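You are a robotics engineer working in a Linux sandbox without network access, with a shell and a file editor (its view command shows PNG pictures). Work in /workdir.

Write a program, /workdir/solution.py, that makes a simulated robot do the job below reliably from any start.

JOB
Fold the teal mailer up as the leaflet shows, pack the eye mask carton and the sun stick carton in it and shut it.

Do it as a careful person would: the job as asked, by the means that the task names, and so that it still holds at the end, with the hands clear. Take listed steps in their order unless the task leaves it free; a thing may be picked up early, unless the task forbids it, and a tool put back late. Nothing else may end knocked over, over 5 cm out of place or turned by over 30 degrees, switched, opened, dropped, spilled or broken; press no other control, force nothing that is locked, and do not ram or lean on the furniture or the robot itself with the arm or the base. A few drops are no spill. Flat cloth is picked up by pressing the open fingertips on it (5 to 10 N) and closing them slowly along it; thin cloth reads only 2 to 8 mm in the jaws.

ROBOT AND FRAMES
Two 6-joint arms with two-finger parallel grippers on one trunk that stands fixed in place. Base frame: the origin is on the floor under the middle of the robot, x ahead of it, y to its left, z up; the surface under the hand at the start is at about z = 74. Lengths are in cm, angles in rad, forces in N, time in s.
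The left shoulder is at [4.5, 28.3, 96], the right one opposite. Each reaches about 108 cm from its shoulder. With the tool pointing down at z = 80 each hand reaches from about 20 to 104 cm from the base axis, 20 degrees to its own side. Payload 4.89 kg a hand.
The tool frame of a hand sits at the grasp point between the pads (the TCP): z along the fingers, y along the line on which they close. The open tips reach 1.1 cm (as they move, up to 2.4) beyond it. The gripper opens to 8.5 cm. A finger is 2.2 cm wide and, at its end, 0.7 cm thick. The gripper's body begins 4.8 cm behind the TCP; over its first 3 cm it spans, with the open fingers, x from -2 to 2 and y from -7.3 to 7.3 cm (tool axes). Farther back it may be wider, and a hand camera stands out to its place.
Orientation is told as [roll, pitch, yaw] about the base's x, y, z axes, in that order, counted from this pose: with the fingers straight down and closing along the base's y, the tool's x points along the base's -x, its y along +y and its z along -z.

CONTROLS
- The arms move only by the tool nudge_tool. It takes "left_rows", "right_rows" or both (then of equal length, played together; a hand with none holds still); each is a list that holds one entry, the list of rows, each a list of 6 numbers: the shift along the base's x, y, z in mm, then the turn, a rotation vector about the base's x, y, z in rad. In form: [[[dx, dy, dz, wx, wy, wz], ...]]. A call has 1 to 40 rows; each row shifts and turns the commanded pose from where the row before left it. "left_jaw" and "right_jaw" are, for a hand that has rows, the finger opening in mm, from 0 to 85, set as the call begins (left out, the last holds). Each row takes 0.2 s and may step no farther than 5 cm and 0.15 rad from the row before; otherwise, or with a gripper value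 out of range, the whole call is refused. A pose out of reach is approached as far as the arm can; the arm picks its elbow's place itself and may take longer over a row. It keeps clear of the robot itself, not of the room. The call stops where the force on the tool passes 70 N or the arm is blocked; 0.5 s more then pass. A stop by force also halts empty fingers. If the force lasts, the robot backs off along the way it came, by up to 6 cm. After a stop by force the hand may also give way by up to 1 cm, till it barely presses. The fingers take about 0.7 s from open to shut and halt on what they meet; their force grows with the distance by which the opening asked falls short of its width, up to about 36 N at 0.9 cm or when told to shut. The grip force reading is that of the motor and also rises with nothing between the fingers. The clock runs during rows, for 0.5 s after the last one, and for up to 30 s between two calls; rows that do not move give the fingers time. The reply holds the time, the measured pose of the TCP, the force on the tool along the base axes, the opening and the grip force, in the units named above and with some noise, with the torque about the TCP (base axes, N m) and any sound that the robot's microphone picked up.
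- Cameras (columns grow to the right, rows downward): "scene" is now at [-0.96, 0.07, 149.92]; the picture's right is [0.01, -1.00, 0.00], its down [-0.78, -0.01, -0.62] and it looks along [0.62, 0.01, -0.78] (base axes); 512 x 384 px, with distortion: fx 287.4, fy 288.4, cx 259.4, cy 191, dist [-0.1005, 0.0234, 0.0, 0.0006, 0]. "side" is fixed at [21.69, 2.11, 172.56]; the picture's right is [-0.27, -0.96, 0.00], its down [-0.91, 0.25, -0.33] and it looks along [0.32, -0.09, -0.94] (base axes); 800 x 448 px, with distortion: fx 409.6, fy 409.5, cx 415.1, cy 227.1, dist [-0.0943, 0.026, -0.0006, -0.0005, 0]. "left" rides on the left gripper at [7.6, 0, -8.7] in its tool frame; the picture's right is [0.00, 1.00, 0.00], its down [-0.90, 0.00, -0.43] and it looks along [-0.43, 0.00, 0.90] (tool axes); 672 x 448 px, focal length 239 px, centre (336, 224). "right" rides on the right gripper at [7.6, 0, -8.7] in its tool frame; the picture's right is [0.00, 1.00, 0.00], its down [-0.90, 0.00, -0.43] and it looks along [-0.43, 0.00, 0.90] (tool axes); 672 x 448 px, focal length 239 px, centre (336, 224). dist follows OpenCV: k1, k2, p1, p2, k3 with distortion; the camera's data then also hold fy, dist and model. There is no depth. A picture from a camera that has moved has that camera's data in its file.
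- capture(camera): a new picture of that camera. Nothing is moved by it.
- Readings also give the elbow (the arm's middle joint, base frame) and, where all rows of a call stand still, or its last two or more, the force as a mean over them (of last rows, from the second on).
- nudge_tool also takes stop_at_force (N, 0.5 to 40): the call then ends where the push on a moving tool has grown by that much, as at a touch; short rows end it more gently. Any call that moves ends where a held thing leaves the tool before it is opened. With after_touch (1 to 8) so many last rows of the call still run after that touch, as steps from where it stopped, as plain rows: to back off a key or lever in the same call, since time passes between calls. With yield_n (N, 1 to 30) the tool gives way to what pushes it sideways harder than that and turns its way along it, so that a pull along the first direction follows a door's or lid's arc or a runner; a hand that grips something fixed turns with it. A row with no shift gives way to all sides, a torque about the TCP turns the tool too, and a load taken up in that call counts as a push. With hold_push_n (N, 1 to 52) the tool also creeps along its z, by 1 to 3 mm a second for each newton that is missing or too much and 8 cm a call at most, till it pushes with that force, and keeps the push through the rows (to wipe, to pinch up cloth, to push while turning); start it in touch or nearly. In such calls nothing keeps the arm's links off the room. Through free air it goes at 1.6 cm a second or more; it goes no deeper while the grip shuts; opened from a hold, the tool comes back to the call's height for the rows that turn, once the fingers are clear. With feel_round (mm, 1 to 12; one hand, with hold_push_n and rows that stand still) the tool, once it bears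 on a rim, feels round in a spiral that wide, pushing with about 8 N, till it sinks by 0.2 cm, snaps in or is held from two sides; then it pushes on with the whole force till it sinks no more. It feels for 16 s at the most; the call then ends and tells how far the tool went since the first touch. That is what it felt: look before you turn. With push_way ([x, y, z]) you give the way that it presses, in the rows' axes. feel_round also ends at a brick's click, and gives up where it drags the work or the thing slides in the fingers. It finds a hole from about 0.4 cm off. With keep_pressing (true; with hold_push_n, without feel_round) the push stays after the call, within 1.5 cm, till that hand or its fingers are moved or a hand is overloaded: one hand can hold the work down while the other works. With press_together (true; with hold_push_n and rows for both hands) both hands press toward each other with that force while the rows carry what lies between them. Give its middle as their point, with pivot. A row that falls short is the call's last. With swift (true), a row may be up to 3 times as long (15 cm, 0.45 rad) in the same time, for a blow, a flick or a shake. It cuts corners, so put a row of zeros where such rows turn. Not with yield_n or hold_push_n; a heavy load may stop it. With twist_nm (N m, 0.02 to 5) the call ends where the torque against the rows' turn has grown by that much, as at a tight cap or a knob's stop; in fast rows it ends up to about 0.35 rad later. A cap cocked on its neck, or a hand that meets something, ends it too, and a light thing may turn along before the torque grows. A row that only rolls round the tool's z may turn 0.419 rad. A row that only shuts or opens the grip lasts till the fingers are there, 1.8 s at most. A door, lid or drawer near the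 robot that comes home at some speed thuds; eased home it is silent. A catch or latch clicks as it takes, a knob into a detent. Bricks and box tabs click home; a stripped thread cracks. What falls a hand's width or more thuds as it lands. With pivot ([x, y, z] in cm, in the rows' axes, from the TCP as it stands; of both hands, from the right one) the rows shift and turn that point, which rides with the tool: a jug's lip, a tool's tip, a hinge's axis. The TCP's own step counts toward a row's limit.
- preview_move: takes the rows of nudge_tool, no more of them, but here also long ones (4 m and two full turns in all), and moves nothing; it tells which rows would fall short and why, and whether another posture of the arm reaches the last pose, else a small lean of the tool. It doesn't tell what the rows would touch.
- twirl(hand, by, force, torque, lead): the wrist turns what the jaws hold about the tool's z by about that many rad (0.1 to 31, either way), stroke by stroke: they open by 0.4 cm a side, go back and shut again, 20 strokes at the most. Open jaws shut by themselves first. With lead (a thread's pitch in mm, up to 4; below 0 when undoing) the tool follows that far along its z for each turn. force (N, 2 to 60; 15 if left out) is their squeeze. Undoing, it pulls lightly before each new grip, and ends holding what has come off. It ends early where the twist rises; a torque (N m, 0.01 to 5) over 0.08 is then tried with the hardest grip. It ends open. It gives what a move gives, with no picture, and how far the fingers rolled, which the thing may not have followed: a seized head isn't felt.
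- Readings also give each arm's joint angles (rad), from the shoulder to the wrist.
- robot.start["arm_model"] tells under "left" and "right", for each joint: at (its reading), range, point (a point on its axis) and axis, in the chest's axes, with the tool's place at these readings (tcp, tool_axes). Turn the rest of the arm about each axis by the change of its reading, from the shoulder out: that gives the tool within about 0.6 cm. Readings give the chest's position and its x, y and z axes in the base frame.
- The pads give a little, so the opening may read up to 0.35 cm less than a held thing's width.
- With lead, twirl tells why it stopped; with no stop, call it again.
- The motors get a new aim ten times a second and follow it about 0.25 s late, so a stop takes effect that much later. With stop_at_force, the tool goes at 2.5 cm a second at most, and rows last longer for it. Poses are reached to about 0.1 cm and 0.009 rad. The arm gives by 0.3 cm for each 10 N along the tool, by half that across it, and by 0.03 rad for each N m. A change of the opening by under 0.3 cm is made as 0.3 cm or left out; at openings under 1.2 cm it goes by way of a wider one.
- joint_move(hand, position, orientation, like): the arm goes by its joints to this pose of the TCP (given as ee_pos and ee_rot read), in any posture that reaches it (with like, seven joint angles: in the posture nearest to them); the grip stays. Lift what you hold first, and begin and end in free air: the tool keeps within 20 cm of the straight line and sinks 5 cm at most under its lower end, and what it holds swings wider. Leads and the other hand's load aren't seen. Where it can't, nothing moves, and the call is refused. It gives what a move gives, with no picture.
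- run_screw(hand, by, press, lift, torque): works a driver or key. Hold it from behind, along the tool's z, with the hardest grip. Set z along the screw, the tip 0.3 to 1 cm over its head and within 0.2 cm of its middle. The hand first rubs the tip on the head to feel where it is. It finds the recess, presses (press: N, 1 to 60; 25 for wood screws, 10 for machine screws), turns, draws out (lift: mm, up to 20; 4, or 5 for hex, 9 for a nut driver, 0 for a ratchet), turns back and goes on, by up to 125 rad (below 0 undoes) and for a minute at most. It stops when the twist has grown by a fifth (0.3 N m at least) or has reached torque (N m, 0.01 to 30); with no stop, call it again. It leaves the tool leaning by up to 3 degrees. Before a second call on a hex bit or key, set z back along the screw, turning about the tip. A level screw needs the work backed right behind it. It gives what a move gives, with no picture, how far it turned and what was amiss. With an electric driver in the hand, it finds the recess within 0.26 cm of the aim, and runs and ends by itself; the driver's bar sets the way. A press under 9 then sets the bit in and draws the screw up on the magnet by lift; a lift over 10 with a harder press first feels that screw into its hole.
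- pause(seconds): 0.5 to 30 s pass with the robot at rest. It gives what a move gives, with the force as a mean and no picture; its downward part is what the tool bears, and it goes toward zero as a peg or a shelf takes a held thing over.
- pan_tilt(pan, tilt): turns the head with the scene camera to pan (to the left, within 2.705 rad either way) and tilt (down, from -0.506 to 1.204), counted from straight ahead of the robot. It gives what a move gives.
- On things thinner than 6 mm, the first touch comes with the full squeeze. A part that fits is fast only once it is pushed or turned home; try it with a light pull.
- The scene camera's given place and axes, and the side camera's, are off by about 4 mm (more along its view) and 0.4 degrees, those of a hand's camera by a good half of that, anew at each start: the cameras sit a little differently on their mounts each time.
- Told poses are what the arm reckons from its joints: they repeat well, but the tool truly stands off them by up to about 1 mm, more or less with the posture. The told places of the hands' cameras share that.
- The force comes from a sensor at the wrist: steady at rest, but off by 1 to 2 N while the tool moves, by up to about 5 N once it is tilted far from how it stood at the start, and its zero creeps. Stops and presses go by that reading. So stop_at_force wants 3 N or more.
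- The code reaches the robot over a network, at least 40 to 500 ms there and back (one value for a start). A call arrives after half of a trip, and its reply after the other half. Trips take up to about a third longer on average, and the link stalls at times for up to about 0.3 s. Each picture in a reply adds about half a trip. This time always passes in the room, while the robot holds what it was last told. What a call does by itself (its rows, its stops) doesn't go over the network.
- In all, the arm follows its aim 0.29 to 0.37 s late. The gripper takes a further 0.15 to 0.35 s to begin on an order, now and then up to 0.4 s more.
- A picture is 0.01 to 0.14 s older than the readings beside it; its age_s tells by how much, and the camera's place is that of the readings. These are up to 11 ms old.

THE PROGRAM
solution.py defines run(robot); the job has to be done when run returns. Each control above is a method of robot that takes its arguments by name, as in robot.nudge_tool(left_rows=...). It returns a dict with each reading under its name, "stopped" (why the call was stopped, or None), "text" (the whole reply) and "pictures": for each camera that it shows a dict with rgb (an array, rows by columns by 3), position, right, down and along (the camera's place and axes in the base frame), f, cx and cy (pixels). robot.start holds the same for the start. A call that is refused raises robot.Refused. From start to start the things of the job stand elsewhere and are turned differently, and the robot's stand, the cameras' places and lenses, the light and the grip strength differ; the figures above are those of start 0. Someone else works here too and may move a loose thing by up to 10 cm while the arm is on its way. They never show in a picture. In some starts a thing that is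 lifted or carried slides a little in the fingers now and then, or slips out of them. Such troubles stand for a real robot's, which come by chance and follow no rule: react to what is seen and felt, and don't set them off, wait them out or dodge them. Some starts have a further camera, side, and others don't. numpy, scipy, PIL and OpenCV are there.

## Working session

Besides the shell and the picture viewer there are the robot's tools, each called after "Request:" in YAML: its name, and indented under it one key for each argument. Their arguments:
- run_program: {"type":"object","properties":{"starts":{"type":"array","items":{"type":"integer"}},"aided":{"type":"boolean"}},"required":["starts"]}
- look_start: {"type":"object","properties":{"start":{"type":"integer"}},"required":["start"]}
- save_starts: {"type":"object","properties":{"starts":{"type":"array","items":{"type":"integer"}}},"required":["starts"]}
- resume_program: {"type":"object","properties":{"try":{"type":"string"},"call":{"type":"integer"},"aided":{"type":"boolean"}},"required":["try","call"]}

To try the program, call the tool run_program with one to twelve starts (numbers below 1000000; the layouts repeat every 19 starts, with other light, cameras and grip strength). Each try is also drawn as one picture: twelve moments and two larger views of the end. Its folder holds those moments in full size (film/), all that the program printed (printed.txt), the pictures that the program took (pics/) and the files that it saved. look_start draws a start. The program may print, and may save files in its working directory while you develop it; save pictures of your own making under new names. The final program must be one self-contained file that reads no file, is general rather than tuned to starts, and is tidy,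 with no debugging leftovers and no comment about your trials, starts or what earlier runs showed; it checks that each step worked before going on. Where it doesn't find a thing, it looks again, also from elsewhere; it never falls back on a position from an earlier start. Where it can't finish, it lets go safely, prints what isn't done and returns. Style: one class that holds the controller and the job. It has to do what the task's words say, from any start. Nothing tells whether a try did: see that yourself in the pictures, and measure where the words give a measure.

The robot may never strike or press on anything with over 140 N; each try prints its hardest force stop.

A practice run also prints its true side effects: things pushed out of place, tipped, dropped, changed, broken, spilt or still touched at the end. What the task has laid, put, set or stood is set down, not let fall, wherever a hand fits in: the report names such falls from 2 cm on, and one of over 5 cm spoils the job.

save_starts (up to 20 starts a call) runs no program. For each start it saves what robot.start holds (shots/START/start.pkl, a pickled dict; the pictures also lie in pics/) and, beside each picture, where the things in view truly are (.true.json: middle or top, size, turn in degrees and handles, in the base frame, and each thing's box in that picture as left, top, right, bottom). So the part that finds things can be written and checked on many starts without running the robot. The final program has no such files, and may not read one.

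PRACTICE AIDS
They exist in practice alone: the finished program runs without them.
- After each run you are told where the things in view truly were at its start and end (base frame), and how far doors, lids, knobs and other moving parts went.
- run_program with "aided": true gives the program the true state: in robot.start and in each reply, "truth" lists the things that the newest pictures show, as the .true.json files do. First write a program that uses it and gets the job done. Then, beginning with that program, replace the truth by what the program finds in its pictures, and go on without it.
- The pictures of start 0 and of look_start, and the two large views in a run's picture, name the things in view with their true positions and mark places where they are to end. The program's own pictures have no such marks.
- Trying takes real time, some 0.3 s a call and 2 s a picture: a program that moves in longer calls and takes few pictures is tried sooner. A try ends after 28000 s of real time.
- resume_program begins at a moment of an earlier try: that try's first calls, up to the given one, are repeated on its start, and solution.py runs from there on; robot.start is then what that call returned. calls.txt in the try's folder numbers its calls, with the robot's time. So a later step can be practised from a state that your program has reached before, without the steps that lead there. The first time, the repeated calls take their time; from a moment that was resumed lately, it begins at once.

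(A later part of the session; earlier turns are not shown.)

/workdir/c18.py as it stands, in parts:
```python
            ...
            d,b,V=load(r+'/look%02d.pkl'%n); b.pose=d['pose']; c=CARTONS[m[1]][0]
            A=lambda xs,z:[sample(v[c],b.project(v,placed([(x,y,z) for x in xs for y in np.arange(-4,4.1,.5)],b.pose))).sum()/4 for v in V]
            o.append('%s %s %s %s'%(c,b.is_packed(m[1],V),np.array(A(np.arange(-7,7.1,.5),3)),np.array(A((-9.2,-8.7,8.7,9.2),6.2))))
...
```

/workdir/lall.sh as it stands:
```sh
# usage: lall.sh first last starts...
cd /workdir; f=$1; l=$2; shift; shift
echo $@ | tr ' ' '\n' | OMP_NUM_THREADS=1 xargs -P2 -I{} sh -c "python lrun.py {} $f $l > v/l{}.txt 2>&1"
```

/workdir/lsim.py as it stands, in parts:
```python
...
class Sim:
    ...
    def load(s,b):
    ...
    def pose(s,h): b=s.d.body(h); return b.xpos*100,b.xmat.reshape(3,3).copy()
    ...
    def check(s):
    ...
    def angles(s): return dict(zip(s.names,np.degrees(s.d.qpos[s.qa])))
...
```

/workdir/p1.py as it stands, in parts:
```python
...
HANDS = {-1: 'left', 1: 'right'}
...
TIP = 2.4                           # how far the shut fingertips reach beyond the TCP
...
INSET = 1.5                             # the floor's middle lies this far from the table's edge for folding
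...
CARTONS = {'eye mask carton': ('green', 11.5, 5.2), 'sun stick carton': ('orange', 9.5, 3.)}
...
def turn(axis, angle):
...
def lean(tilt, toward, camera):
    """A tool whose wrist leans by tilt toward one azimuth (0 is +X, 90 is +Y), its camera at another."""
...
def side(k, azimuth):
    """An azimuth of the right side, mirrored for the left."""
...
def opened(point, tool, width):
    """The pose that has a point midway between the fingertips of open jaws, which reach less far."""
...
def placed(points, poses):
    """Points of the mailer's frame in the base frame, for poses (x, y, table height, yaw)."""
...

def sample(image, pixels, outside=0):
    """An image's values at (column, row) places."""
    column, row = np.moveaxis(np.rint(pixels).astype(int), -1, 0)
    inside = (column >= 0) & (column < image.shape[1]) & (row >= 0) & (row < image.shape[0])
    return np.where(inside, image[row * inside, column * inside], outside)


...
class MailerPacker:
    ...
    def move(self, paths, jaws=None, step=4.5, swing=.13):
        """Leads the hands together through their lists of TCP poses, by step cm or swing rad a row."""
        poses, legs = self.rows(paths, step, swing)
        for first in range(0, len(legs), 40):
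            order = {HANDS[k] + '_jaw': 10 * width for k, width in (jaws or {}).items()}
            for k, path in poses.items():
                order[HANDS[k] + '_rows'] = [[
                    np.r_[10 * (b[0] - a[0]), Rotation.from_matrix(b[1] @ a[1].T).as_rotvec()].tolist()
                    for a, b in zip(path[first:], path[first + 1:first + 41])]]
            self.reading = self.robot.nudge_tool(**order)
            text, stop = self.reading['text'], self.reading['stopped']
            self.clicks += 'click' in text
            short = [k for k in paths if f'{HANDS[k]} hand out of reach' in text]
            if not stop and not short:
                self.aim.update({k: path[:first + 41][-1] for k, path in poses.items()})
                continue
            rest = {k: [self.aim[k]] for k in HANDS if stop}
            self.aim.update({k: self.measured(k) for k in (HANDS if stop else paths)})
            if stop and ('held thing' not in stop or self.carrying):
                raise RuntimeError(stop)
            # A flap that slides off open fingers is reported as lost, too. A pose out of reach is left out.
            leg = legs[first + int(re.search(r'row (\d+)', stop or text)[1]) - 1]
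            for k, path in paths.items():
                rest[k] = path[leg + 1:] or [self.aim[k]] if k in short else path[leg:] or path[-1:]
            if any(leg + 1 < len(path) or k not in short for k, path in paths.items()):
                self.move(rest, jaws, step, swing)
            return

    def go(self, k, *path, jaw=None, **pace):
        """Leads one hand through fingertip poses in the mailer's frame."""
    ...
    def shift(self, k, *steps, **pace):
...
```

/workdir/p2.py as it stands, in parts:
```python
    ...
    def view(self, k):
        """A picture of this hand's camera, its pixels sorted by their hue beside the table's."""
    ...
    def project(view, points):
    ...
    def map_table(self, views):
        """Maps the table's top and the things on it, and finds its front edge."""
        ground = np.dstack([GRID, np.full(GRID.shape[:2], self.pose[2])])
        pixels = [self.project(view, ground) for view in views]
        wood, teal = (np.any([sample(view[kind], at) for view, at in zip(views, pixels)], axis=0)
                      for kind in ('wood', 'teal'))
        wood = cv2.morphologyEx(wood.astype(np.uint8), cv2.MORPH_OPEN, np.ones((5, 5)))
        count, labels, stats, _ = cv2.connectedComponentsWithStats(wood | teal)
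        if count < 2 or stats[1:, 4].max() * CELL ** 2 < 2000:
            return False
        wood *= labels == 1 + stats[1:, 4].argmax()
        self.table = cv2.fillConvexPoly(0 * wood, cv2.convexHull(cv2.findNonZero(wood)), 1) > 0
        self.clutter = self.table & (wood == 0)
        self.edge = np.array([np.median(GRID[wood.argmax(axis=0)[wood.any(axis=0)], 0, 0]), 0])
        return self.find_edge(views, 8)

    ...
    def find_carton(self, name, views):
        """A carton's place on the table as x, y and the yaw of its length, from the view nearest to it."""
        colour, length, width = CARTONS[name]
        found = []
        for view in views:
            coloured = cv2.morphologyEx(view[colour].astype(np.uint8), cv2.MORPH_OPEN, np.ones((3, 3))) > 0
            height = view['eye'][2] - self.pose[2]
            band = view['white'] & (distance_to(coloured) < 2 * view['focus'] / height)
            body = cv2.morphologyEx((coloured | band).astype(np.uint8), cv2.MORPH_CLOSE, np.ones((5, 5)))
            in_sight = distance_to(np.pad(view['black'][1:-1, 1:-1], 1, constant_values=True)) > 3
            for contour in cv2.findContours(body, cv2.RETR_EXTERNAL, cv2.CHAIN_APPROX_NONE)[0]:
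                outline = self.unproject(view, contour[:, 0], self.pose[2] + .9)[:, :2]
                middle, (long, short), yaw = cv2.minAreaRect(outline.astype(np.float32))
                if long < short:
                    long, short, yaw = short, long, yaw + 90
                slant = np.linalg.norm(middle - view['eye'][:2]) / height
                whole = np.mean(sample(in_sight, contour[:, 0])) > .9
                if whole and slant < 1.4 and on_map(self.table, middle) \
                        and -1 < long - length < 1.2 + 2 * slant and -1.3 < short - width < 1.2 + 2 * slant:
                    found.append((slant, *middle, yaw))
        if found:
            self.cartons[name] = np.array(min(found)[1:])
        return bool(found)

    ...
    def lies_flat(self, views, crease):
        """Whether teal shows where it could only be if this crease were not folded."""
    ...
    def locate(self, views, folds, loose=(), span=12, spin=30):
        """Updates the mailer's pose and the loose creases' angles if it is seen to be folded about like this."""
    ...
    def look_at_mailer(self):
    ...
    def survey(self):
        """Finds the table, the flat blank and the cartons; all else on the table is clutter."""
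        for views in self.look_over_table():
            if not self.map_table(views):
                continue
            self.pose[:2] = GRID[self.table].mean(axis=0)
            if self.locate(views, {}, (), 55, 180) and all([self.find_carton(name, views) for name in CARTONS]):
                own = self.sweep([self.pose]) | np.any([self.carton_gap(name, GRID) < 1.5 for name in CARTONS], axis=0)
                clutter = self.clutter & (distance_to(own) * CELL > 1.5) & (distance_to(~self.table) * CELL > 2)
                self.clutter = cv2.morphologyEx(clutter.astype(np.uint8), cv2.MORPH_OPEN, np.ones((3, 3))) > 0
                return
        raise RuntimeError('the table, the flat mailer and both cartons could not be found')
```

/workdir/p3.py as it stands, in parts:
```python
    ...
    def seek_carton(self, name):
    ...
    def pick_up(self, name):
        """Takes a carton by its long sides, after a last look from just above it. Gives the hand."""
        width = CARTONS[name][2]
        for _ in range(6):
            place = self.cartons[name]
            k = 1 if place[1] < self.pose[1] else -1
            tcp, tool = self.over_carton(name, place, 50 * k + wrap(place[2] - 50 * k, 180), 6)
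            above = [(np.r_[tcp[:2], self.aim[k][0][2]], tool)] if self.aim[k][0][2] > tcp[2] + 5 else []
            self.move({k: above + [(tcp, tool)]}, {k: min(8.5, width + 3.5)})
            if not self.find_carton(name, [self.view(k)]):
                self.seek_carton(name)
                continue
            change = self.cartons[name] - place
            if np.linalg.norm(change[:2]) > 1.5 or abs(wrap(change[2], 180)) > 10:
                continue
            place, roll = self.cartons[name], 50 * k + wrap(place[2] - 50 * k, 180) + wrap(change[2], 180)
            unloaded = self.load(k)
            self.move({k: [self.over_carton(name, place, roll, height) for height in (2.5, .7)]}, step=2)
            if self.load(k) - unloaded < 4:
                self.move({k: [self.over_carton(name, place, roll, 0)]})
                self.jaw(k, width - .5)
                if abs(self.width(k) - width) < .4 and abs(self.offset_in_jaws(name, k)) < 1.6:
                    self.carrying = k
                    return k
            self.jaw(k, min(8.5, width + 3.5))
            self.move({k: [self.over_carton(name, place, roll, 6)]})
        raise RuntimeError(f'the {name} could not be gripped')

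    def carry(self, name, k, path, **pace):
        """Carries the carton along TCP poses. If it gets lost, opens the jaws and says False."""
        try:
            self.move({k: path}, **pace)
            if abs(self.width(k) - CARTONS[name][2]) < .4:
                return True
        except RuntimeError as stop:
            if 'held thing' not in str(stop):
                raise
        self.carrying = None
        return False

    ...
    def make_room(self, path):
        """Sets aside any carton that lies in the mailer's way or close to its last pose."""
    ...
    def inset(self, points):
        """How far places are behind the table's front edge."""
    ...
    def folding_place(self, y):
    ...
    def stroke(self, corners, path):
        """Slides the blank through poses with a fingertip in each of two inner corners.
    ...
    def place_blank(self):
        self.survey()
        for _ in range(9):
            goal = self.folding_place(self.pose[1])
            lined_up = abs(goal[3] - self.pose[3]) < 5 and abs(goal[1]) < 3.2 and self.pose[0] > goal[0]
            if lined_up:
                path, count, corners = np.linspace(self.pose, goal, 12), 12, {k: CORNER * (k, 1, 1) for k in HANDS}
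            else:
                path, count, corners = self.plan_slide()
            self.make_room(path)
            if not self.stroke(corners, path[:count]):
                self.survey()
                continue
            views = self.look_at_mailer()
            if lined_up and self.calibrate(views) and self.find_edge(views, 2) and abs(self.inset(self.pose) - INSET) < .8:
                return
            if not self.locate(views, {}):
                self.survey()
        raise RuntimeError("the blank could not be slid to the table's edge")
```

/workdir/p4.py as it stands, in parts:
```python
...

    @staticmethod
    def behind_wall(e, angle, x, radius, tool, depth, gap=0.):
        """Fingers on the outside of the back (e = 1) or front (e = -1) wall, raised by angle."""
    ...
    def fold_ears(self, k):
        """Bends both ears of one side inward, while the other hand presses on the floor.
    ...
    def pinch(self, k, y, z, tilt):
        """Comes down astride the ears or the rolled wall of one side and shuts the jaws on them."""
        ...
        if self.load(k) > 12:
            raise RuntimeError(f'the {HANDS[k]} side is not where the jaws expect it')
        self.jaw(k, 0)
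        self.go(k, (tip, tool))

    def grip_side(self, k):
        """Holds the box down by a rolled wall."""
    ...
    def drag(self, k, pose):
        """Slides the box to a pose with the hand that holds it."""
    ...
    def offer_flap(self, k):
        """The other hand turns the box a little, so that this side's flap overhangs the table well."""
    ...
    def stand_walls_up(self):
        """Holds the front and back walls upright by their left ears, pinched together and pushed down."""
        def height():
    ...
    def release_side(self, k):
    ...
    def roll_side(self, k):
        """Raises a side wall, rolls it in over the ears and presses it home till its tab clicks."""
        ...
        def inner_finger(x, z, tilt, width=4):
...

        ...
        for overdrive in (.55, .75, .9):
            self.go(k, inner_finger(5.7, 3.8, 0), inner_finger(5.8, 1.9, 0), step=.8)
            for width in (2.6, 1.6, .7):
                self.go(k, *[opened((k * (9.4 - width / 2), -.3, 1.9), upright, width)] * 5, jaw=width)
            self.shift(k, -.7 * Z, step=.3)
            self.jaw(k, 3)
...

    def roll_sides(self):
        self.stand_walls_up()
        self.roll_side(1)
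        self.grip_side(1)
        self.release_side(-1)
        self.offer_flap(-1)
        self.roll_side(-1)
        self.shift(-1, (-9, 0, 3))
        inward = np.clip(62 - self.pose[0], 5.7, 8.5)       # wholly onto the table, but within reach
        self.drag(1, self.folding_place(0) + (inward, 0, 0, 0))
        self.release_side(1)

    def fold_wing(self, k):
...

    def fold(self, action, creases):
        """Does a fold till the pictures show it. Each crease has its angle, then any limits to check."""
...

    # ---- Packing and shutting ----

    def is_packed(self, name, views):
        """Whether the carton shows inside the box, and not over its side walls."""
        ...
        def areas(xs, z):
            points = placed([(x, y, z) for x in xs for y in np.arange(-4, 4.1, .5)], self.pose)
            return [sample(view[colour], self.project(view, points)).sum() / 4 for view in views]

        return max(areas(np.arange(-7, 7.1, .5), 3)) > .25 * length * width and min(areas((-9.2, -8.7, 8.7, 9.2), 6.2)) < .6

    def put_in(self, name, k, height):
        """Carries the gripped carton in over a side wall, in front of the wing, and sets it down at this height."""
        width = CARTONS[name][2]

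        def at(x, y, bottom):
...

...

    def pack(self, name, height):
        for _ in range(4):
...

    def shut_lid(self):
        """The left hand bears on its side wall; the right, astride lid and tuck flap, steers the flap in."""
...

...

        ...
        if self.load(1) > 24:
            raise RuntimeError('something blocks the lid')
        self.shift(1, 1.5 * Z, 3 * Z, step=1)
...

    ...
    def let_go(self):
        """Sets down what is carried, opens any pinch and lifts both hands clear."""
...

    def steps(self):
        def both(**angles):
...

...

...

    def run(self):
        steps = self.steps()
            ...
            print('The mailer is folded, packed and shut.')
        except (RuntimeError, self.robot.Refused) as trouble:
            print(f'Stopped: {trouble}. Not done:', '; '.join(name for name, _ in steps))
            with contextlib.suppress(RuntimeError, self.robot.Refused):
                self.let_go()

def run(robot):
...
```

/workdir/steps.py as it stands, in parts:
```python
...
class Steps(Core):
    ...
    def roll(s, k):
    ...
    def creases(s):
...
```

View /workdir/v/m.png

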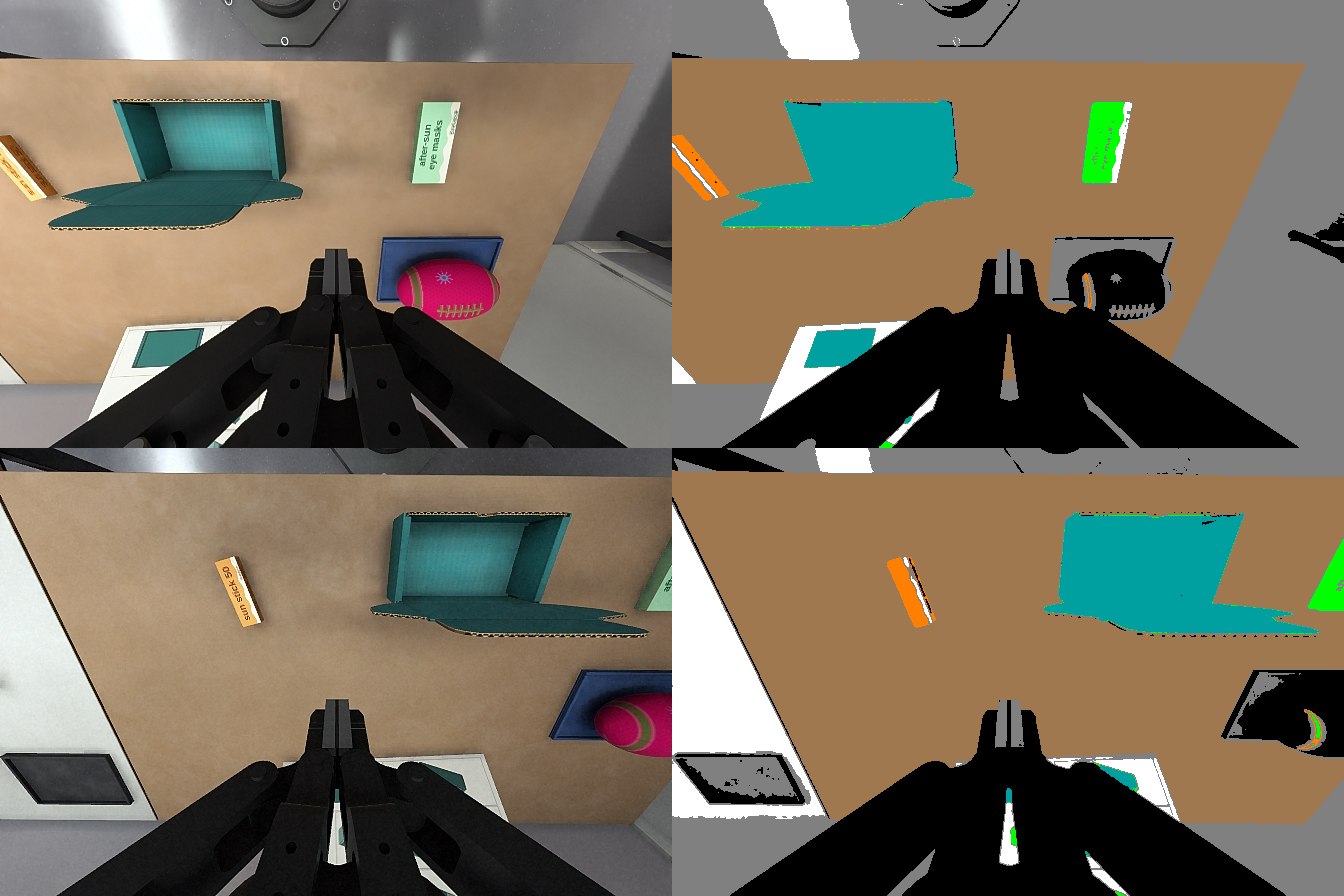

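```bash
cd /workdir && python - <<'E'
import re
def sub(fn,a,b,n=1):
    s=open(fn).read(); assert s.count(a)==n,(fn,a,s.count(a)); open(fn,'w').write(s.replace(a,b))
# stops are their own kind of error
sub('p1.py',"                raise RuntimeError(stop)\n","                raise InterruptedError(stop)\n")
sub('p3.py',"        except RuntimeError as stop:\n","        except InterruptedError as stop:\n")
sub('p3.py',"""            place = self.cartons[name]
            k = 1 if place[1] < self.pose[1] else -1
""","""            place = self.cartons[name]
            if self.folds and np.all(abs((place[:2] - self.pose[:2]) @ turn(Z, self.pose[3])[:2, :2]) < (10, 6)):
                raise RuntimeError(f'the {name} is caught on the mailer')
            k = 1 if place[1] < self.pose[1] else -1
""")
sub('p3.py',"""    @staticmethod
    def cage(yaw):""","""    def packing_place(self):
        \"\"\"Wholly on the table, but within reach.\"\"\"
        place = self.folding_place(0)
        return place + (np.clip(62 - place[0], 5.7, 8.5), 0, 0, 0)

    @staticmethod
    def cage(yaw):""")
sub('p4.py',"""            self.go(k, inner_finger(5.7, 3.8, 0), inner_finger(5.8, 1.9, 0), step=.8)
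            for width in (2.6, 1.6, .7):
                self.go(k, *[opened((k * (9.4 - width / 2), -.3, 1.9), upright, width)] * 5, jaw=width)
""","""            self.go(k, inner_finger(5.7, 3.8, 0), inner_finger(5.8, 1.3, 0), step=.8)
            for width in (2.6, 1.6, .7):
                self.go(k, *[opened((k * (9.4 - width / 2), -.3, 1.3), upright, width)] * 5, jaw=width)
            if self.width(k) > 1.3:
                self.go(k, *[inner_finger(5.8, 1.3, 0)] * 4, jaw=4)
                continue
""")
sub('p4.py',"""    def roll_sides(self):
        self.stand_walls_up()
        self.roll_side(1)
        self.grip_side(1)
        self.release_side(-1)
        self.offer_flap(-1)
        self.roll_side(-1)
        self.shift(-1, (-9, 0, 3))
        inward = np.clip(62 - self.pose[0], 5.7, 8.5)       # wholly onto the table, but within reach
        self.drag(1, self.folding_place(0) + (inward, 0, 0, 0))
        self.release_side(1)
""","""    def roll_right_side(self):
        self.stand_walls_up()
        self.roll_side(1)
        self.release_side(-1)

    def roll_left_side(self):
        self.grip_side(1)
        self.offer_flap(-1)
        self.roll_side(-1)
        self.shift(-1, (-9, 0, 3))
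        self.drag(1, self.packing_place())
        self.release_side(1)
""")
s=open('p4.py').read()
a=s.index("    def fold(self, action, creases):"); b=s.index("    # ---- Packing and shutting")
s=s[:a]+s[b:]
a=s.index("    def pack(self, name, height):"); b=s.index("    def shut_lid(self):")
s=s[:a]+s[b:]
s=s.replace("""            return [sample(view[colour], self.project(view, points)).sum() / 4 for view in views]
""","""            return [sample(despeckled(view[colour], 3), self.project(view, points)).sum() / 4 for view in views]
""")
s=s.replace("""    def put_in(self, name, k, height):
        \"\"\"Carries the gripped carton in over a side wall, in front of the wing, and sets it down at this height.\"\"\"
        width = CARTONS[name][2]
""","""    def put_in(self, name, height):
        \"\"\"Carries a carton in over a side wall, in front of the wing, and sets it down at this height.\"\"\"
        k, width = self.pick_up(name), CARTONS[name][2]
""")
a=s.index("    def steps(self):"); b=s.index("    def run(self):")
s=s[:a]+'''    def push_by_flaps(self, goal):
        """Slides the mailer toward a pose with a fingertip on the front or back edge of each flat side flap."""
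        def station(k, pose, gap, height):
            e = 1 if self.inset(placed([k * 17.5 * X], self.pose))[0] > INSET else -1
            tcp = placed([(k * 17.5, e * (5.25 + gap), height + TIP)], pose)[0]
            return tcp, turn(Z, pose[3]) @ lean(0, 0, side(k, 0))

        self.move({k: [station(k, self.pose, 1, height) for height in (20, 3)] for k in HANDS})
        self.move({k: [station(k, self.pose, 1, -.1), *(station(k, pose, 0, -.1) for pose in np.linspace(self.pose, goal, 8)),
                       station(k, goal, 1, 3)] for k in HANDS}, step=1)
        self.pose = goal

    def put_back(self):
        """Brings the mailer back to where it is worked on, if it has been shifted."""
        for _ in range(4):
            boxed = 'left outer wall' in self.folds
            goal = self.packing_place() if boxed else self.folding_place(self.pose[1])
            if not boxed:
                self.make_room([self.pose, goal])
            if np.linalg.norm((goal - self.pose) / (1, 1, 1, 5)) < (3 if boxed else 1.2):
                return
            if 'right outer wall' in self.folds:
                self.grip_side(1)
                self.drag(1, goal)
                self.release_side(1)
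            else:
                self.push_by_flaps(goal)
            if not self.locate(self.look_at_mailer(), self.folds):
                break
        raise RuntimeError('the mailer could not be brought back to its place')

    def attempt(self, action, *arguments):
        """Does an action, lets go if the robot stops in it, and gives views of what has come of it."""
        self.put_back()
        try:
            action(*arguments)
        except InterruptedError as stop:
            print(f'Looking again, as the robot {stop}.')
            self.let_go()
        return self.look_at_mailer()

    def fold(self, action, creases):
        """Does a fold till the pictures show it. Each crease has its angle, then any limits to check."""
        before, expected = self.folds, {name: angles[0] for name, angles in creases.items()}
        limits = {name: angles[1:] for name, angles in creases.items() if angles[1:]}
        for _ in range(3):
            views = self.attempt(action)
            if not self.locate(views, {**before, **expected}, limits) and not self.locate(views, before, limits):
                break
            if expected.keys() <= self.folds.keys() and all(low < self.folds[name] < high for name, (low, high) in limits.items()) \\
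                    and not any(self.lies_flat(views, name) for name in expected if name.endswith(('ear', 'outer wall', 'tuck'))):
                return
            self.folds = {**before, **{name: self.folds[name] for name in limits}}
        raise RuntimeError('the fold does not look as it should')

    def pack(self, name, height):
        for _ in range(4):
            views = self.attempt(self.put_in, name, height)
            if not self.locate(views, self.folds, ['lid']):
                break
            if self.is_packed(name, views):
                return
            self.seek_carton(name)
        raise RuntimeError(f'the {name} could not be put in')

    def steps(self):
        def fold(action, creases):
            return lambda: self.fold(action, creases)

        def ears(k, angle, least):
            walls = dict.fromkeys(('front', 'back'), (angle, least, 100))
            return fold(lambda: self.fold_ears(k), {**walls, **{f'{HANDS[k]} {wall} ear': (87,) for wall in walls}})

        def rolled(k):
            return {**dict.fromkeys(('front', 'back'), (90, 75, 105)),
                    **{f'{HANDS[k]} {part}': (90,) for part in ('outer wall', 'wall top', 'inner wall')}}

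        wings = {f'{hand} wing': (99, 75, 130) for hand in HANDS.values()}
        return [
            ("put the blank at the table's edge", self.place_blank),
            ('raise the back wall', fold(self.raise_back_wall, dict(back=(27, 18, 60), lid=(0, -12, 12)))),
            ('crease the front and back walls', fold(self.raise_walls, dict(front=(83, 72, 105), back=(82, 72, 105)))),
            ('fold the left ears in', ears(-1, 75, 60)),
            ('fold the right ears in', ears(1, 81, 74)),
            ('roll the right wall in', fold(self.roll_right_side, rolled(1))),
            ('roll the left wall in', fold(self.roll_left_side, rolled(-1))),
            ('fold the wings and the tuck flap', fold(self.fold_lid_flaps, dict(lid=(-29, -55, -12), tuck=(49,), **wings))),
            ('pack the eye mask carton', lambda: self.pack('eye mask carton', 1.3)),
            ('pack the sun stick carton', lambda: self.pack('sun stick carton', 2.15)),
            ('shut the lid', fold(self.shut_lid, dict(lid=(91, 70, 105), tuck=(88,))))]

'''+s[b:]
s=s.replace("except (RuntimeError, self.robot.Refused) as trouble:","except (RuntimeError, InterruptedError, self.robot.Refused) as trouble:")
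s=s.replace("contextlib.suppress(RuntimeError, self.robot.Refused)","contextlib.suppress(InterruptedError, self.robot.Refused)")
s=s.replace("            raise RuntimeError('something blocks the lid')","            raise InterruptedError('felt something block the lid')")
s=s.replace("raise RuntimeError(f'the {HANDS[k]} side is not where the jaws expect it')","raise InterruptedError(f'felt its {HANDS[k]} fingers land on the mailer')")
open('p4.py','w').write(s)
sub('p1.py',"def sample(image,","""def despeckled(mask, size):
    return cv2.morphologyEx(mask.astype(np.uint8), cv2.MORPH_OPEN, np.ones((size, size))) > 0


def sample(image,""")
sub('p2.py',"cv2.morphologyEx(view[colour].astype(np.uint8), cv2.MORPH_OPEN, np.ones((3, 3))) > 0","despeckled(view[colour], 3)")
sub('p2.py',"cv2.morphologyEx(clutter.astype(np.uint8), cv2.MORPH_OPEN, np.ones((3, 3))) > 0","despeckled(clutter, 3)")
sub('p2.py',"cv2.morphologyEx(wood.astype(np.uint8), cv2.MORPH_OPEN, np.ones((5, 5)))","despeckled(wood, 5).astype(np.uint8)")
E
sh mk.sh; sed -i 's/sample(v\[c\],/sample(despeckled(v[c],3),/' c18.py; python c18.py | cut -c1-140; grep -n "def st\|box\|def report" lsim.py | head -30
```

```text
runs/041_start19
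runs/041_start22 | green True [27.75 45.75] [0. 0.] | orange True [23.5  23.25] [0. 0.]
runs/041_start23 | green True [30.75 43.  ] [0. 0.] | orange True [21.5 25. ] [0. 0.]
runs/041_start24 | green True [36.75 39.5 ] [0. 0.] | orange True [20.5 21. ] [0. 0.]
runs/041_start25 | green True [14.   45.25] [0. 0.] | orange True [21.25 24.5 ] [0. 0.]
runs/041_start26 | green True [39.5 46. ] [0. 0.] | orange True [20.5  23.25] [0. 0.]
runs/041_start27 | green True [47.25 42.  ] [0. 0.] | orange True [21.5 25. ] [0. 0.]
runs/041_start29 | green True [15.5 44.5] [0. 0.] | orange True [22.  21.5] [0. 0.]
runs/041_start30 | green True [19.5 41. ] [0. 0.] | orange False [16. 18.] [2.5 3. ]
runs/041_start34 | green True [38.5  41.75] [0. 0.] | orange True [23. 22.] [0. 0.]
runs/041_start36 | green True [35.25 40.  ] [0. 0.] | orange True [18.25 24.5 ] [0. 0.]
runs/041_start37 | green True [37.25 45.  ] [0. 0.] | orange True [21. 22.] [0. 0.]
runs/044_start19 | green True [24.75 39.25] [0. 0.] | orange True [19.75 24.75] [0. 0.]
runs/044_start24 | green True [35.25 42.75] [0. 0.] | orange True [20.75 24.75] [0. 0.]
runs/044_start27
runs/044_start30 | green True [36.75 39.75] [0. 0.] | orange True [18.25 23.  ] [0. 0.]
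runs/044_start34 | green True [24.   44.25] [0. 0.] | orange True [25. 25.] [0. 0.]
runs/044_start39 | green True [13.   42.25] [0. 0.] | orange True [10.75 25.  ] [0. 0.]
runs/044_start40 | green True [32.   44.75] [0. 0.]
runs/044_start47 | green True [40. 45.] [0. 0.] | orange True [24.25 23.25] [0. 0.]
runs/044_start50
runs/044_start51 | green True [30.5 43.5] [0. 0.] | orange True [19.75 25.25] [0. 0.]
runs/044_start52 | green True [22.5 41.5] [0. 0.] | orange True [ 9.75 23.  ] [0. 0.]
runs/044_start54 | green True [42.75 39.75] [0. 0.] | orange True [24.5  23.75] [0. 0.]
24:        def rect(x0,x1,y0,y1,attr=CARD): return f'<geom type="box" pos="{f([(x0+x1)/2,(y0+y1)/2,0])}" size="{f([abs(x1-x0)/2,abs(y1-y0)/2,.15])}" {attr}/>'
38:        box=f'<body name="base" pos="{f([pose[0],pose[1],74.15])}" euler="0 0 {pose[2]}"><freejoint/>{base}{front}{back}{side("R",1)}{side("L",-1)}</body>'
42:            def bx(c,sz,n,e='0 0 0'): return f'<geom name="{h}_{n}" type="box" pos="{f(c)}" size="{f(sz)}" euler="{e}" {G}/>'
44:            g+=f'<geom name="{h}_neck" type="cylinder" pos="{f([0,0,-15])}" size=".039 .05" {G}/>'+bx((8.1,0,-9.7),(1.4,1.6,1.6),'cam','0 -25.5 0')+bx((5,0,-11.3),(2,1,.4),'arm','0 -25.5 0')+bx((-4.2,0,-9.6),(1.2,1.6,2.1),'box')
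61:            cs+=f'<body name="{n}" pos="{f([p[0],p[1],74.9])}" euler="0 0 {p[2]}"><freejoint/><geom type="box" size="{f(sz)}" mass=".04" priority="1" friction=".6" condim="4" contype="1" conaffinity="7" rgba="{col} 1"/></body>'
64:<geom name="table" type="box" pos="{f([s.edge+35,s.ball[1]-38.6,73])}" size=".35 .6 .01" conaffinity="7" rgba=".75 .6 .45 1"/>
66:<geom name="stand" type="box" pos="{f([s.ball[0],s.ball[1],74.4])}" size=".08 .115 .005" conaffinity="7" rgba=".1 .1 .4 1"/>
67:<geom name="leaflet" type="box" pos="{f([s.edge+55,0,87.3])}" euler="0 30 0" size=".003 .22 .155" conaffinity="7" rgba="1 1 1 1"/>
68:{box}{hands}{cs}</worldbody><equality>{eq}</equality><actuator>{act}</actuator></mujoco>'''
79:    def state(s): return pickle.dumps((s.d.qpos.copy(),s.d.qvel.copy(),s.d.time,s.rest,s.peak,s.q,s.cmd,s.jaw,s.aim,s.latched))
181:    def report(s,tag=''):
183:        odd={k:v for k,v in s.touch.items() if any(w in k for w in('table','ball','stand','leaflet','cam','box','body','palm','neck','carton')) and not('pad~table' in k) and not ('carton' in k and 'pad' in k) or k.count('left_')+k.count('right_')==2}
```

```bash
cd /workdir && python - <<'E'
def sub(fn,a,b,n=1):
    s=open(fn).read(); assert s.count(a)==n,(fn,a,s.count(a)); open(fn,'w').write(s.replace(a,b))
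sub('p4.py','''        """Does an action, lets go if the robot stops in it, and gives views of what has come of it."""
        self.put_back()
        try:
            action(*arguments)
        except InterruptedError as stop:
            print(f'Looking again, as the robot {stop}.')
            self.let_go()
        return self.look_at_mailer()
''','''        """Does an action and gives its result. If the robot has to stop in it, lets go and gives None."""
        try:
            return action(*arguments)
        except InterruptedError as stop:
            print(f'Looking again, as the robot {stop}.')
            return self.let_go()
''')
sub('p4.py',"""            views = self.attempt(action)
""","""            self.put_back()
            self.attempt(action)
            views = self.look_at_mailer()
""")
sub('p4.py',"""            views = self.attempt(self.put_in, name, height)
""","""            self.put_back()
            self.attempt(self.put_in, name, height)
            views = self.look_at_mailer()
""")
sub('p3.py',"if not self.stroke(corners, path[:count]):","if not self.attempt(self.stroke, corners, path[:count]):")
E
sh mk.sh
cat > c20.py <<'E'
# usage: c20.py START STEP dx dy dyaw [last]: knock the box before STEP in lsim, then go on
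import sys,os,time,pickle; sys.path.insert(0,'/workdir')
import lsim,dev,numpy as np,mujoco
from scipy.spatial.transform import Rotation as R
s,first=int(sys.argv[1]),int(sys.argv[2]); dx,dy,da=map(float,sys.argv[3:6]); last=int(sys.argv[6]) if len(sys.argv)>6 else first+1
os.chdir(f'/workdir/l/{s}'); r=lsim.Sim(s); st,sim=pickle.load(open('state%d.pkl'%(first-1),'rb')); r.load(sim)
q=r.d.qpos; q[0]+=dx/100; q[1]+=dy/100; w=(R.from_euler('z',da,degrees=True)*R.from_quat(np.roll(q[3:7],-1))).as_quat(); q[3:7]=np.roll(w,1); mujoco.mj_forward(r.m,r.d)
b=dev.Dev(r); b.__dict__.update(st); b.quiet=True; b.first=first; b.last=last
b.locate(b.look_at_mailer(),b.folds); b.run()
E
time sh lall.sh 0 99 14 0; grep -E "^##|==|Stop|The mailer" v/l14.txt v/l0.txt | cut -c1-150
```

```text
v/l14.txt:[27 t30] == 0 put the blank at the table's edge Fmax 5 5
v/l14.txt:##   |  | 
v/l14.txt:[39 t52] == 1 raise the back wall Fmax 14 2
v/l14.txt:##  B=36 |  | 
v/l14.txt:[56 t99] == 2 crease the front and back walls Fmax 32 9
v/l14.txt:##  F=85 B=85 |  | 
v/l14.txt:[72 t131] == 3 fold the left ears in Fmax 2 32
v/l14.txt:##  F=75 B=75 |  | 
v/l14.txt:[92 t172] == 4 fold the right ears in Fmax 32 2
v/l14.txt:##  F=87 B=86 |  | 
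v/l14.txt:[123 t214] == 5 roll the right wall in Fmax 14 16
v/l14.txt:##  F=89 B=89 |  | 
v/l14.txt:[152 t255] == 6 roll the left wall in Fmax 16 4
v/l14.txt:##  F=86 B=86 |  | 
v/l14.txt:[188 t337] == 7 fold the wings and the tuck flap Fmax 4 4
v/l14.txt:##  F=85 tuck=55 lid=-28 B=85 | Lw~l.box:3.2 | 
v/l14.txt:[203 t357] == 8 pack the eye mask carton Fmax 3 0
v/l14.txt:##  F=85 tuck=54 lid=-29 B=85 |  | 
v/l14.txt:[218 t378] == 9 pack the sun stick carton Fmax 0 1
v/l14.txt:##  F=85 tuck=54 lid=-29 B=85 |  | 
v/l14.txt:[236 t413] == 10 shut the lid Fmax 22 16
v/l14.txt:##  F=85 tuck=87 lid=92 B=91 |  | 
v/l14.txt:The mailer is folded, packed and shut.
v/l0.txt:[51 t60] == 0 put the blank at the table's edge Fmax 5 5
v/l0.txt:##   |  | 
v/l0.txt:[63 t83] == 1 raise the back wall Fmax 14 2
v/l0.txt:##  B=36 |  | 
v/l0.txt:[80 t129] == 2 crease the front and back walls Fmax 32 9
v/l0.txt:##  F=85 B=85 |  | !right bar 1.03
v/l0.txt:[96 t161] == 3 fold the left ears in Fmax 2 32
v/l0.txt:##  F=75 B=75 |  | 
v/l0.txt:[116 t202] == 4 fold the right ears in Fmax 32 2
v/l0.txt:##  F=87 B=86 |  | 
v/l0.txt:[147 t244] == 5 roll the right wall in Fmax 14 16
v/l0.txt:##  F=89 B=89 |  | !right joint2 0.10
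v/l0.txt:[176 t286] == 6 roll the left wall in Fmax 16 4
v/l0.txt:##  F=86 B=86 |  | !left joint2 0.10
v/l0.txt:[212 t367] == 7 fold the wings and the tuck flap Fmax 4 4
v/l0.txt:##  F=85 tuck=55 lid=-28 B=85 | Lw~l.box:3.3 | 
v/l0.txt:[227 t387] == 8 pack the eye mask carton Fmax 3 0
v/l0.txt:##  F=85 tuck=54 lid=-29 B=85 |  | 
v/l0.txt:[242 t408] == 9 pack the sun stick carton Fmax 0 1
v/l0.txt:##  F=85 tuck=54 lid=-29 B=85 |  | 
v/l0.txt:[260 t443] == 10 shut the lid Fmax 21 16
v/l0.txt:##  F=85 tuck=87 lid=92 B=91 |  | 
v/l0.txt:The mailer is folded, packed and shut.
real	2m45.379s
user	5m9.545s
sys	0m1.143s
```

```bash
cd /workdir && export OMP_NUM_THREADS=1
(python c20.py 14 3 -3.4 .7 -10; python c20.py 14 2 3 -2 12; python c20.py 14 6 -2.5 1 8 ) > v/a.txt 2>&1 & (python c20.py 0 3 -3.4 .7 -10; python c20.py 0 5 3.4 .7 10; python c20.py 0 7 -4 3 -12) > v/b.txt 2>&1; wait; cut -c1-170 v/a.txt v/b.txt
```

```text
[4 t101] locate 0 mis 1.00 (44.5 0.8 73.99 -90.6) err 35.06 1.97 -51.3 
[20 t133] locate 0 mis 1.00 (44.5 0.8 73.99 -90.6) err 1036.18 -0.49 -40.1 B=88/84 F=86/84
[20 t133] locate 0 mis 1.00 (44.5 0.8 73.99 -90.6) err 1036.18 -0.49 -40.1 B=88/84 F=86/84
[20 t133] == 3 fold the left ears in Fmax 0 25
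##  F=84 B=84 |  | 
Stopped: the fold does not look as it should. Not done: fold the left ears in
[4 t54] locate 1 mis 0.00 (47.8 -1.3 73.99 -77.8) err 0.00 -0.11 0.1 
[10 t68] locate 1 mis 0.00 (45.4 -0.2 73.99 -91.9) err -0.03 -0.03 -0.0 
[27 t114] locate 1 mis 0.00 (45.2 -0.2 73.99 -92.5) err -0.01 -0.05 0.1 B=88/85 F=86/85
[27 t114] == 2 crease the front and back walls Fmax 32 9
##  F=85 B=85 |  | 
The mailer is folded, packed and shut.
[4 t215] locate 1 mis 0.00 (42.0 1.6 73.99 -83.6) err 0.08 -0.19 0.4 
[16 t227] locate 1 mis 0.22 (43.8 1.5 73.99 -91.6) err -0.55 -0.10 -1.6 
   call 32 heard: click
[45 t268] locate 1 mis 0.00 (53.1 0.0 73.99 -89.9) err -0.14 -0.00 0.1 B=85/86 F=86/86
[45 t268] == 6 roll the left wall in Fmax 16 4
##  F=86 B=86 |  | 
The mailer is folded, packed and shut.
[4 t131] locate 0 mis 1.00 (39.3 -0.0 73.99 -90.7) err 34.30 -0.29 -46.0 
[20 t163] locate 0 mis 1.00 (39.3 -0.0 73.99 -90.7) err 1026.41 2.39 -51.2 B=88/84 F=87/84
[20 t163] locate 0 mis 1.00 (39.3 -0.0 73.99 -90.7) err 1026.41 2.39 -51.2 B=88/84 F=87/84
[20 t163] == 3 fold the left ears in Fmax 0 25
##  F=84 B=84 |  | 
Stopped: the fold does not look as it should. Not done: fold the left ears in
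[4 t204] locate 1 mis 0.00 (42.8 0.6 73.99 -81.6) err -0.01 0.03 0.2 
[10 t216] locate 0 mis 0.39 (39.4 0.6 73.99 -89.9) err -0.20 -0.00 -0.0 
[10 t216] == 5 roll the right wall in Fmax 7 8
##  F=86 lid=46 B=82 | Rw~r.box:13.2 Lw~l.box:12.3 | 
Stopped: the mailer could not be brought back to its place. Not done: roll the right wall in
[4 t287] locate 1 mis 0.00 (43.8 3.0 73.99 -101.7) err 0.14 -0.00 0.2 
[16 t300] locate 1 mis 0.00 (47.5 0.2 73.99 -90.0) err -0.13 0.12 -0.1 
[52 t381] locate 1 mis 0.00 (46.9 0.2 73.99 -89.7) err -0.12 0.03 0.3 lid=-27/-28 Lw=103/101 Rw=104/103
[52 t381] == 7 fold the wings and the tuck flap Fmax 4 4
##  F=85 tuck=55 lid=-28 B=85 |  | 
The mailer is folded, packed and shut.
```

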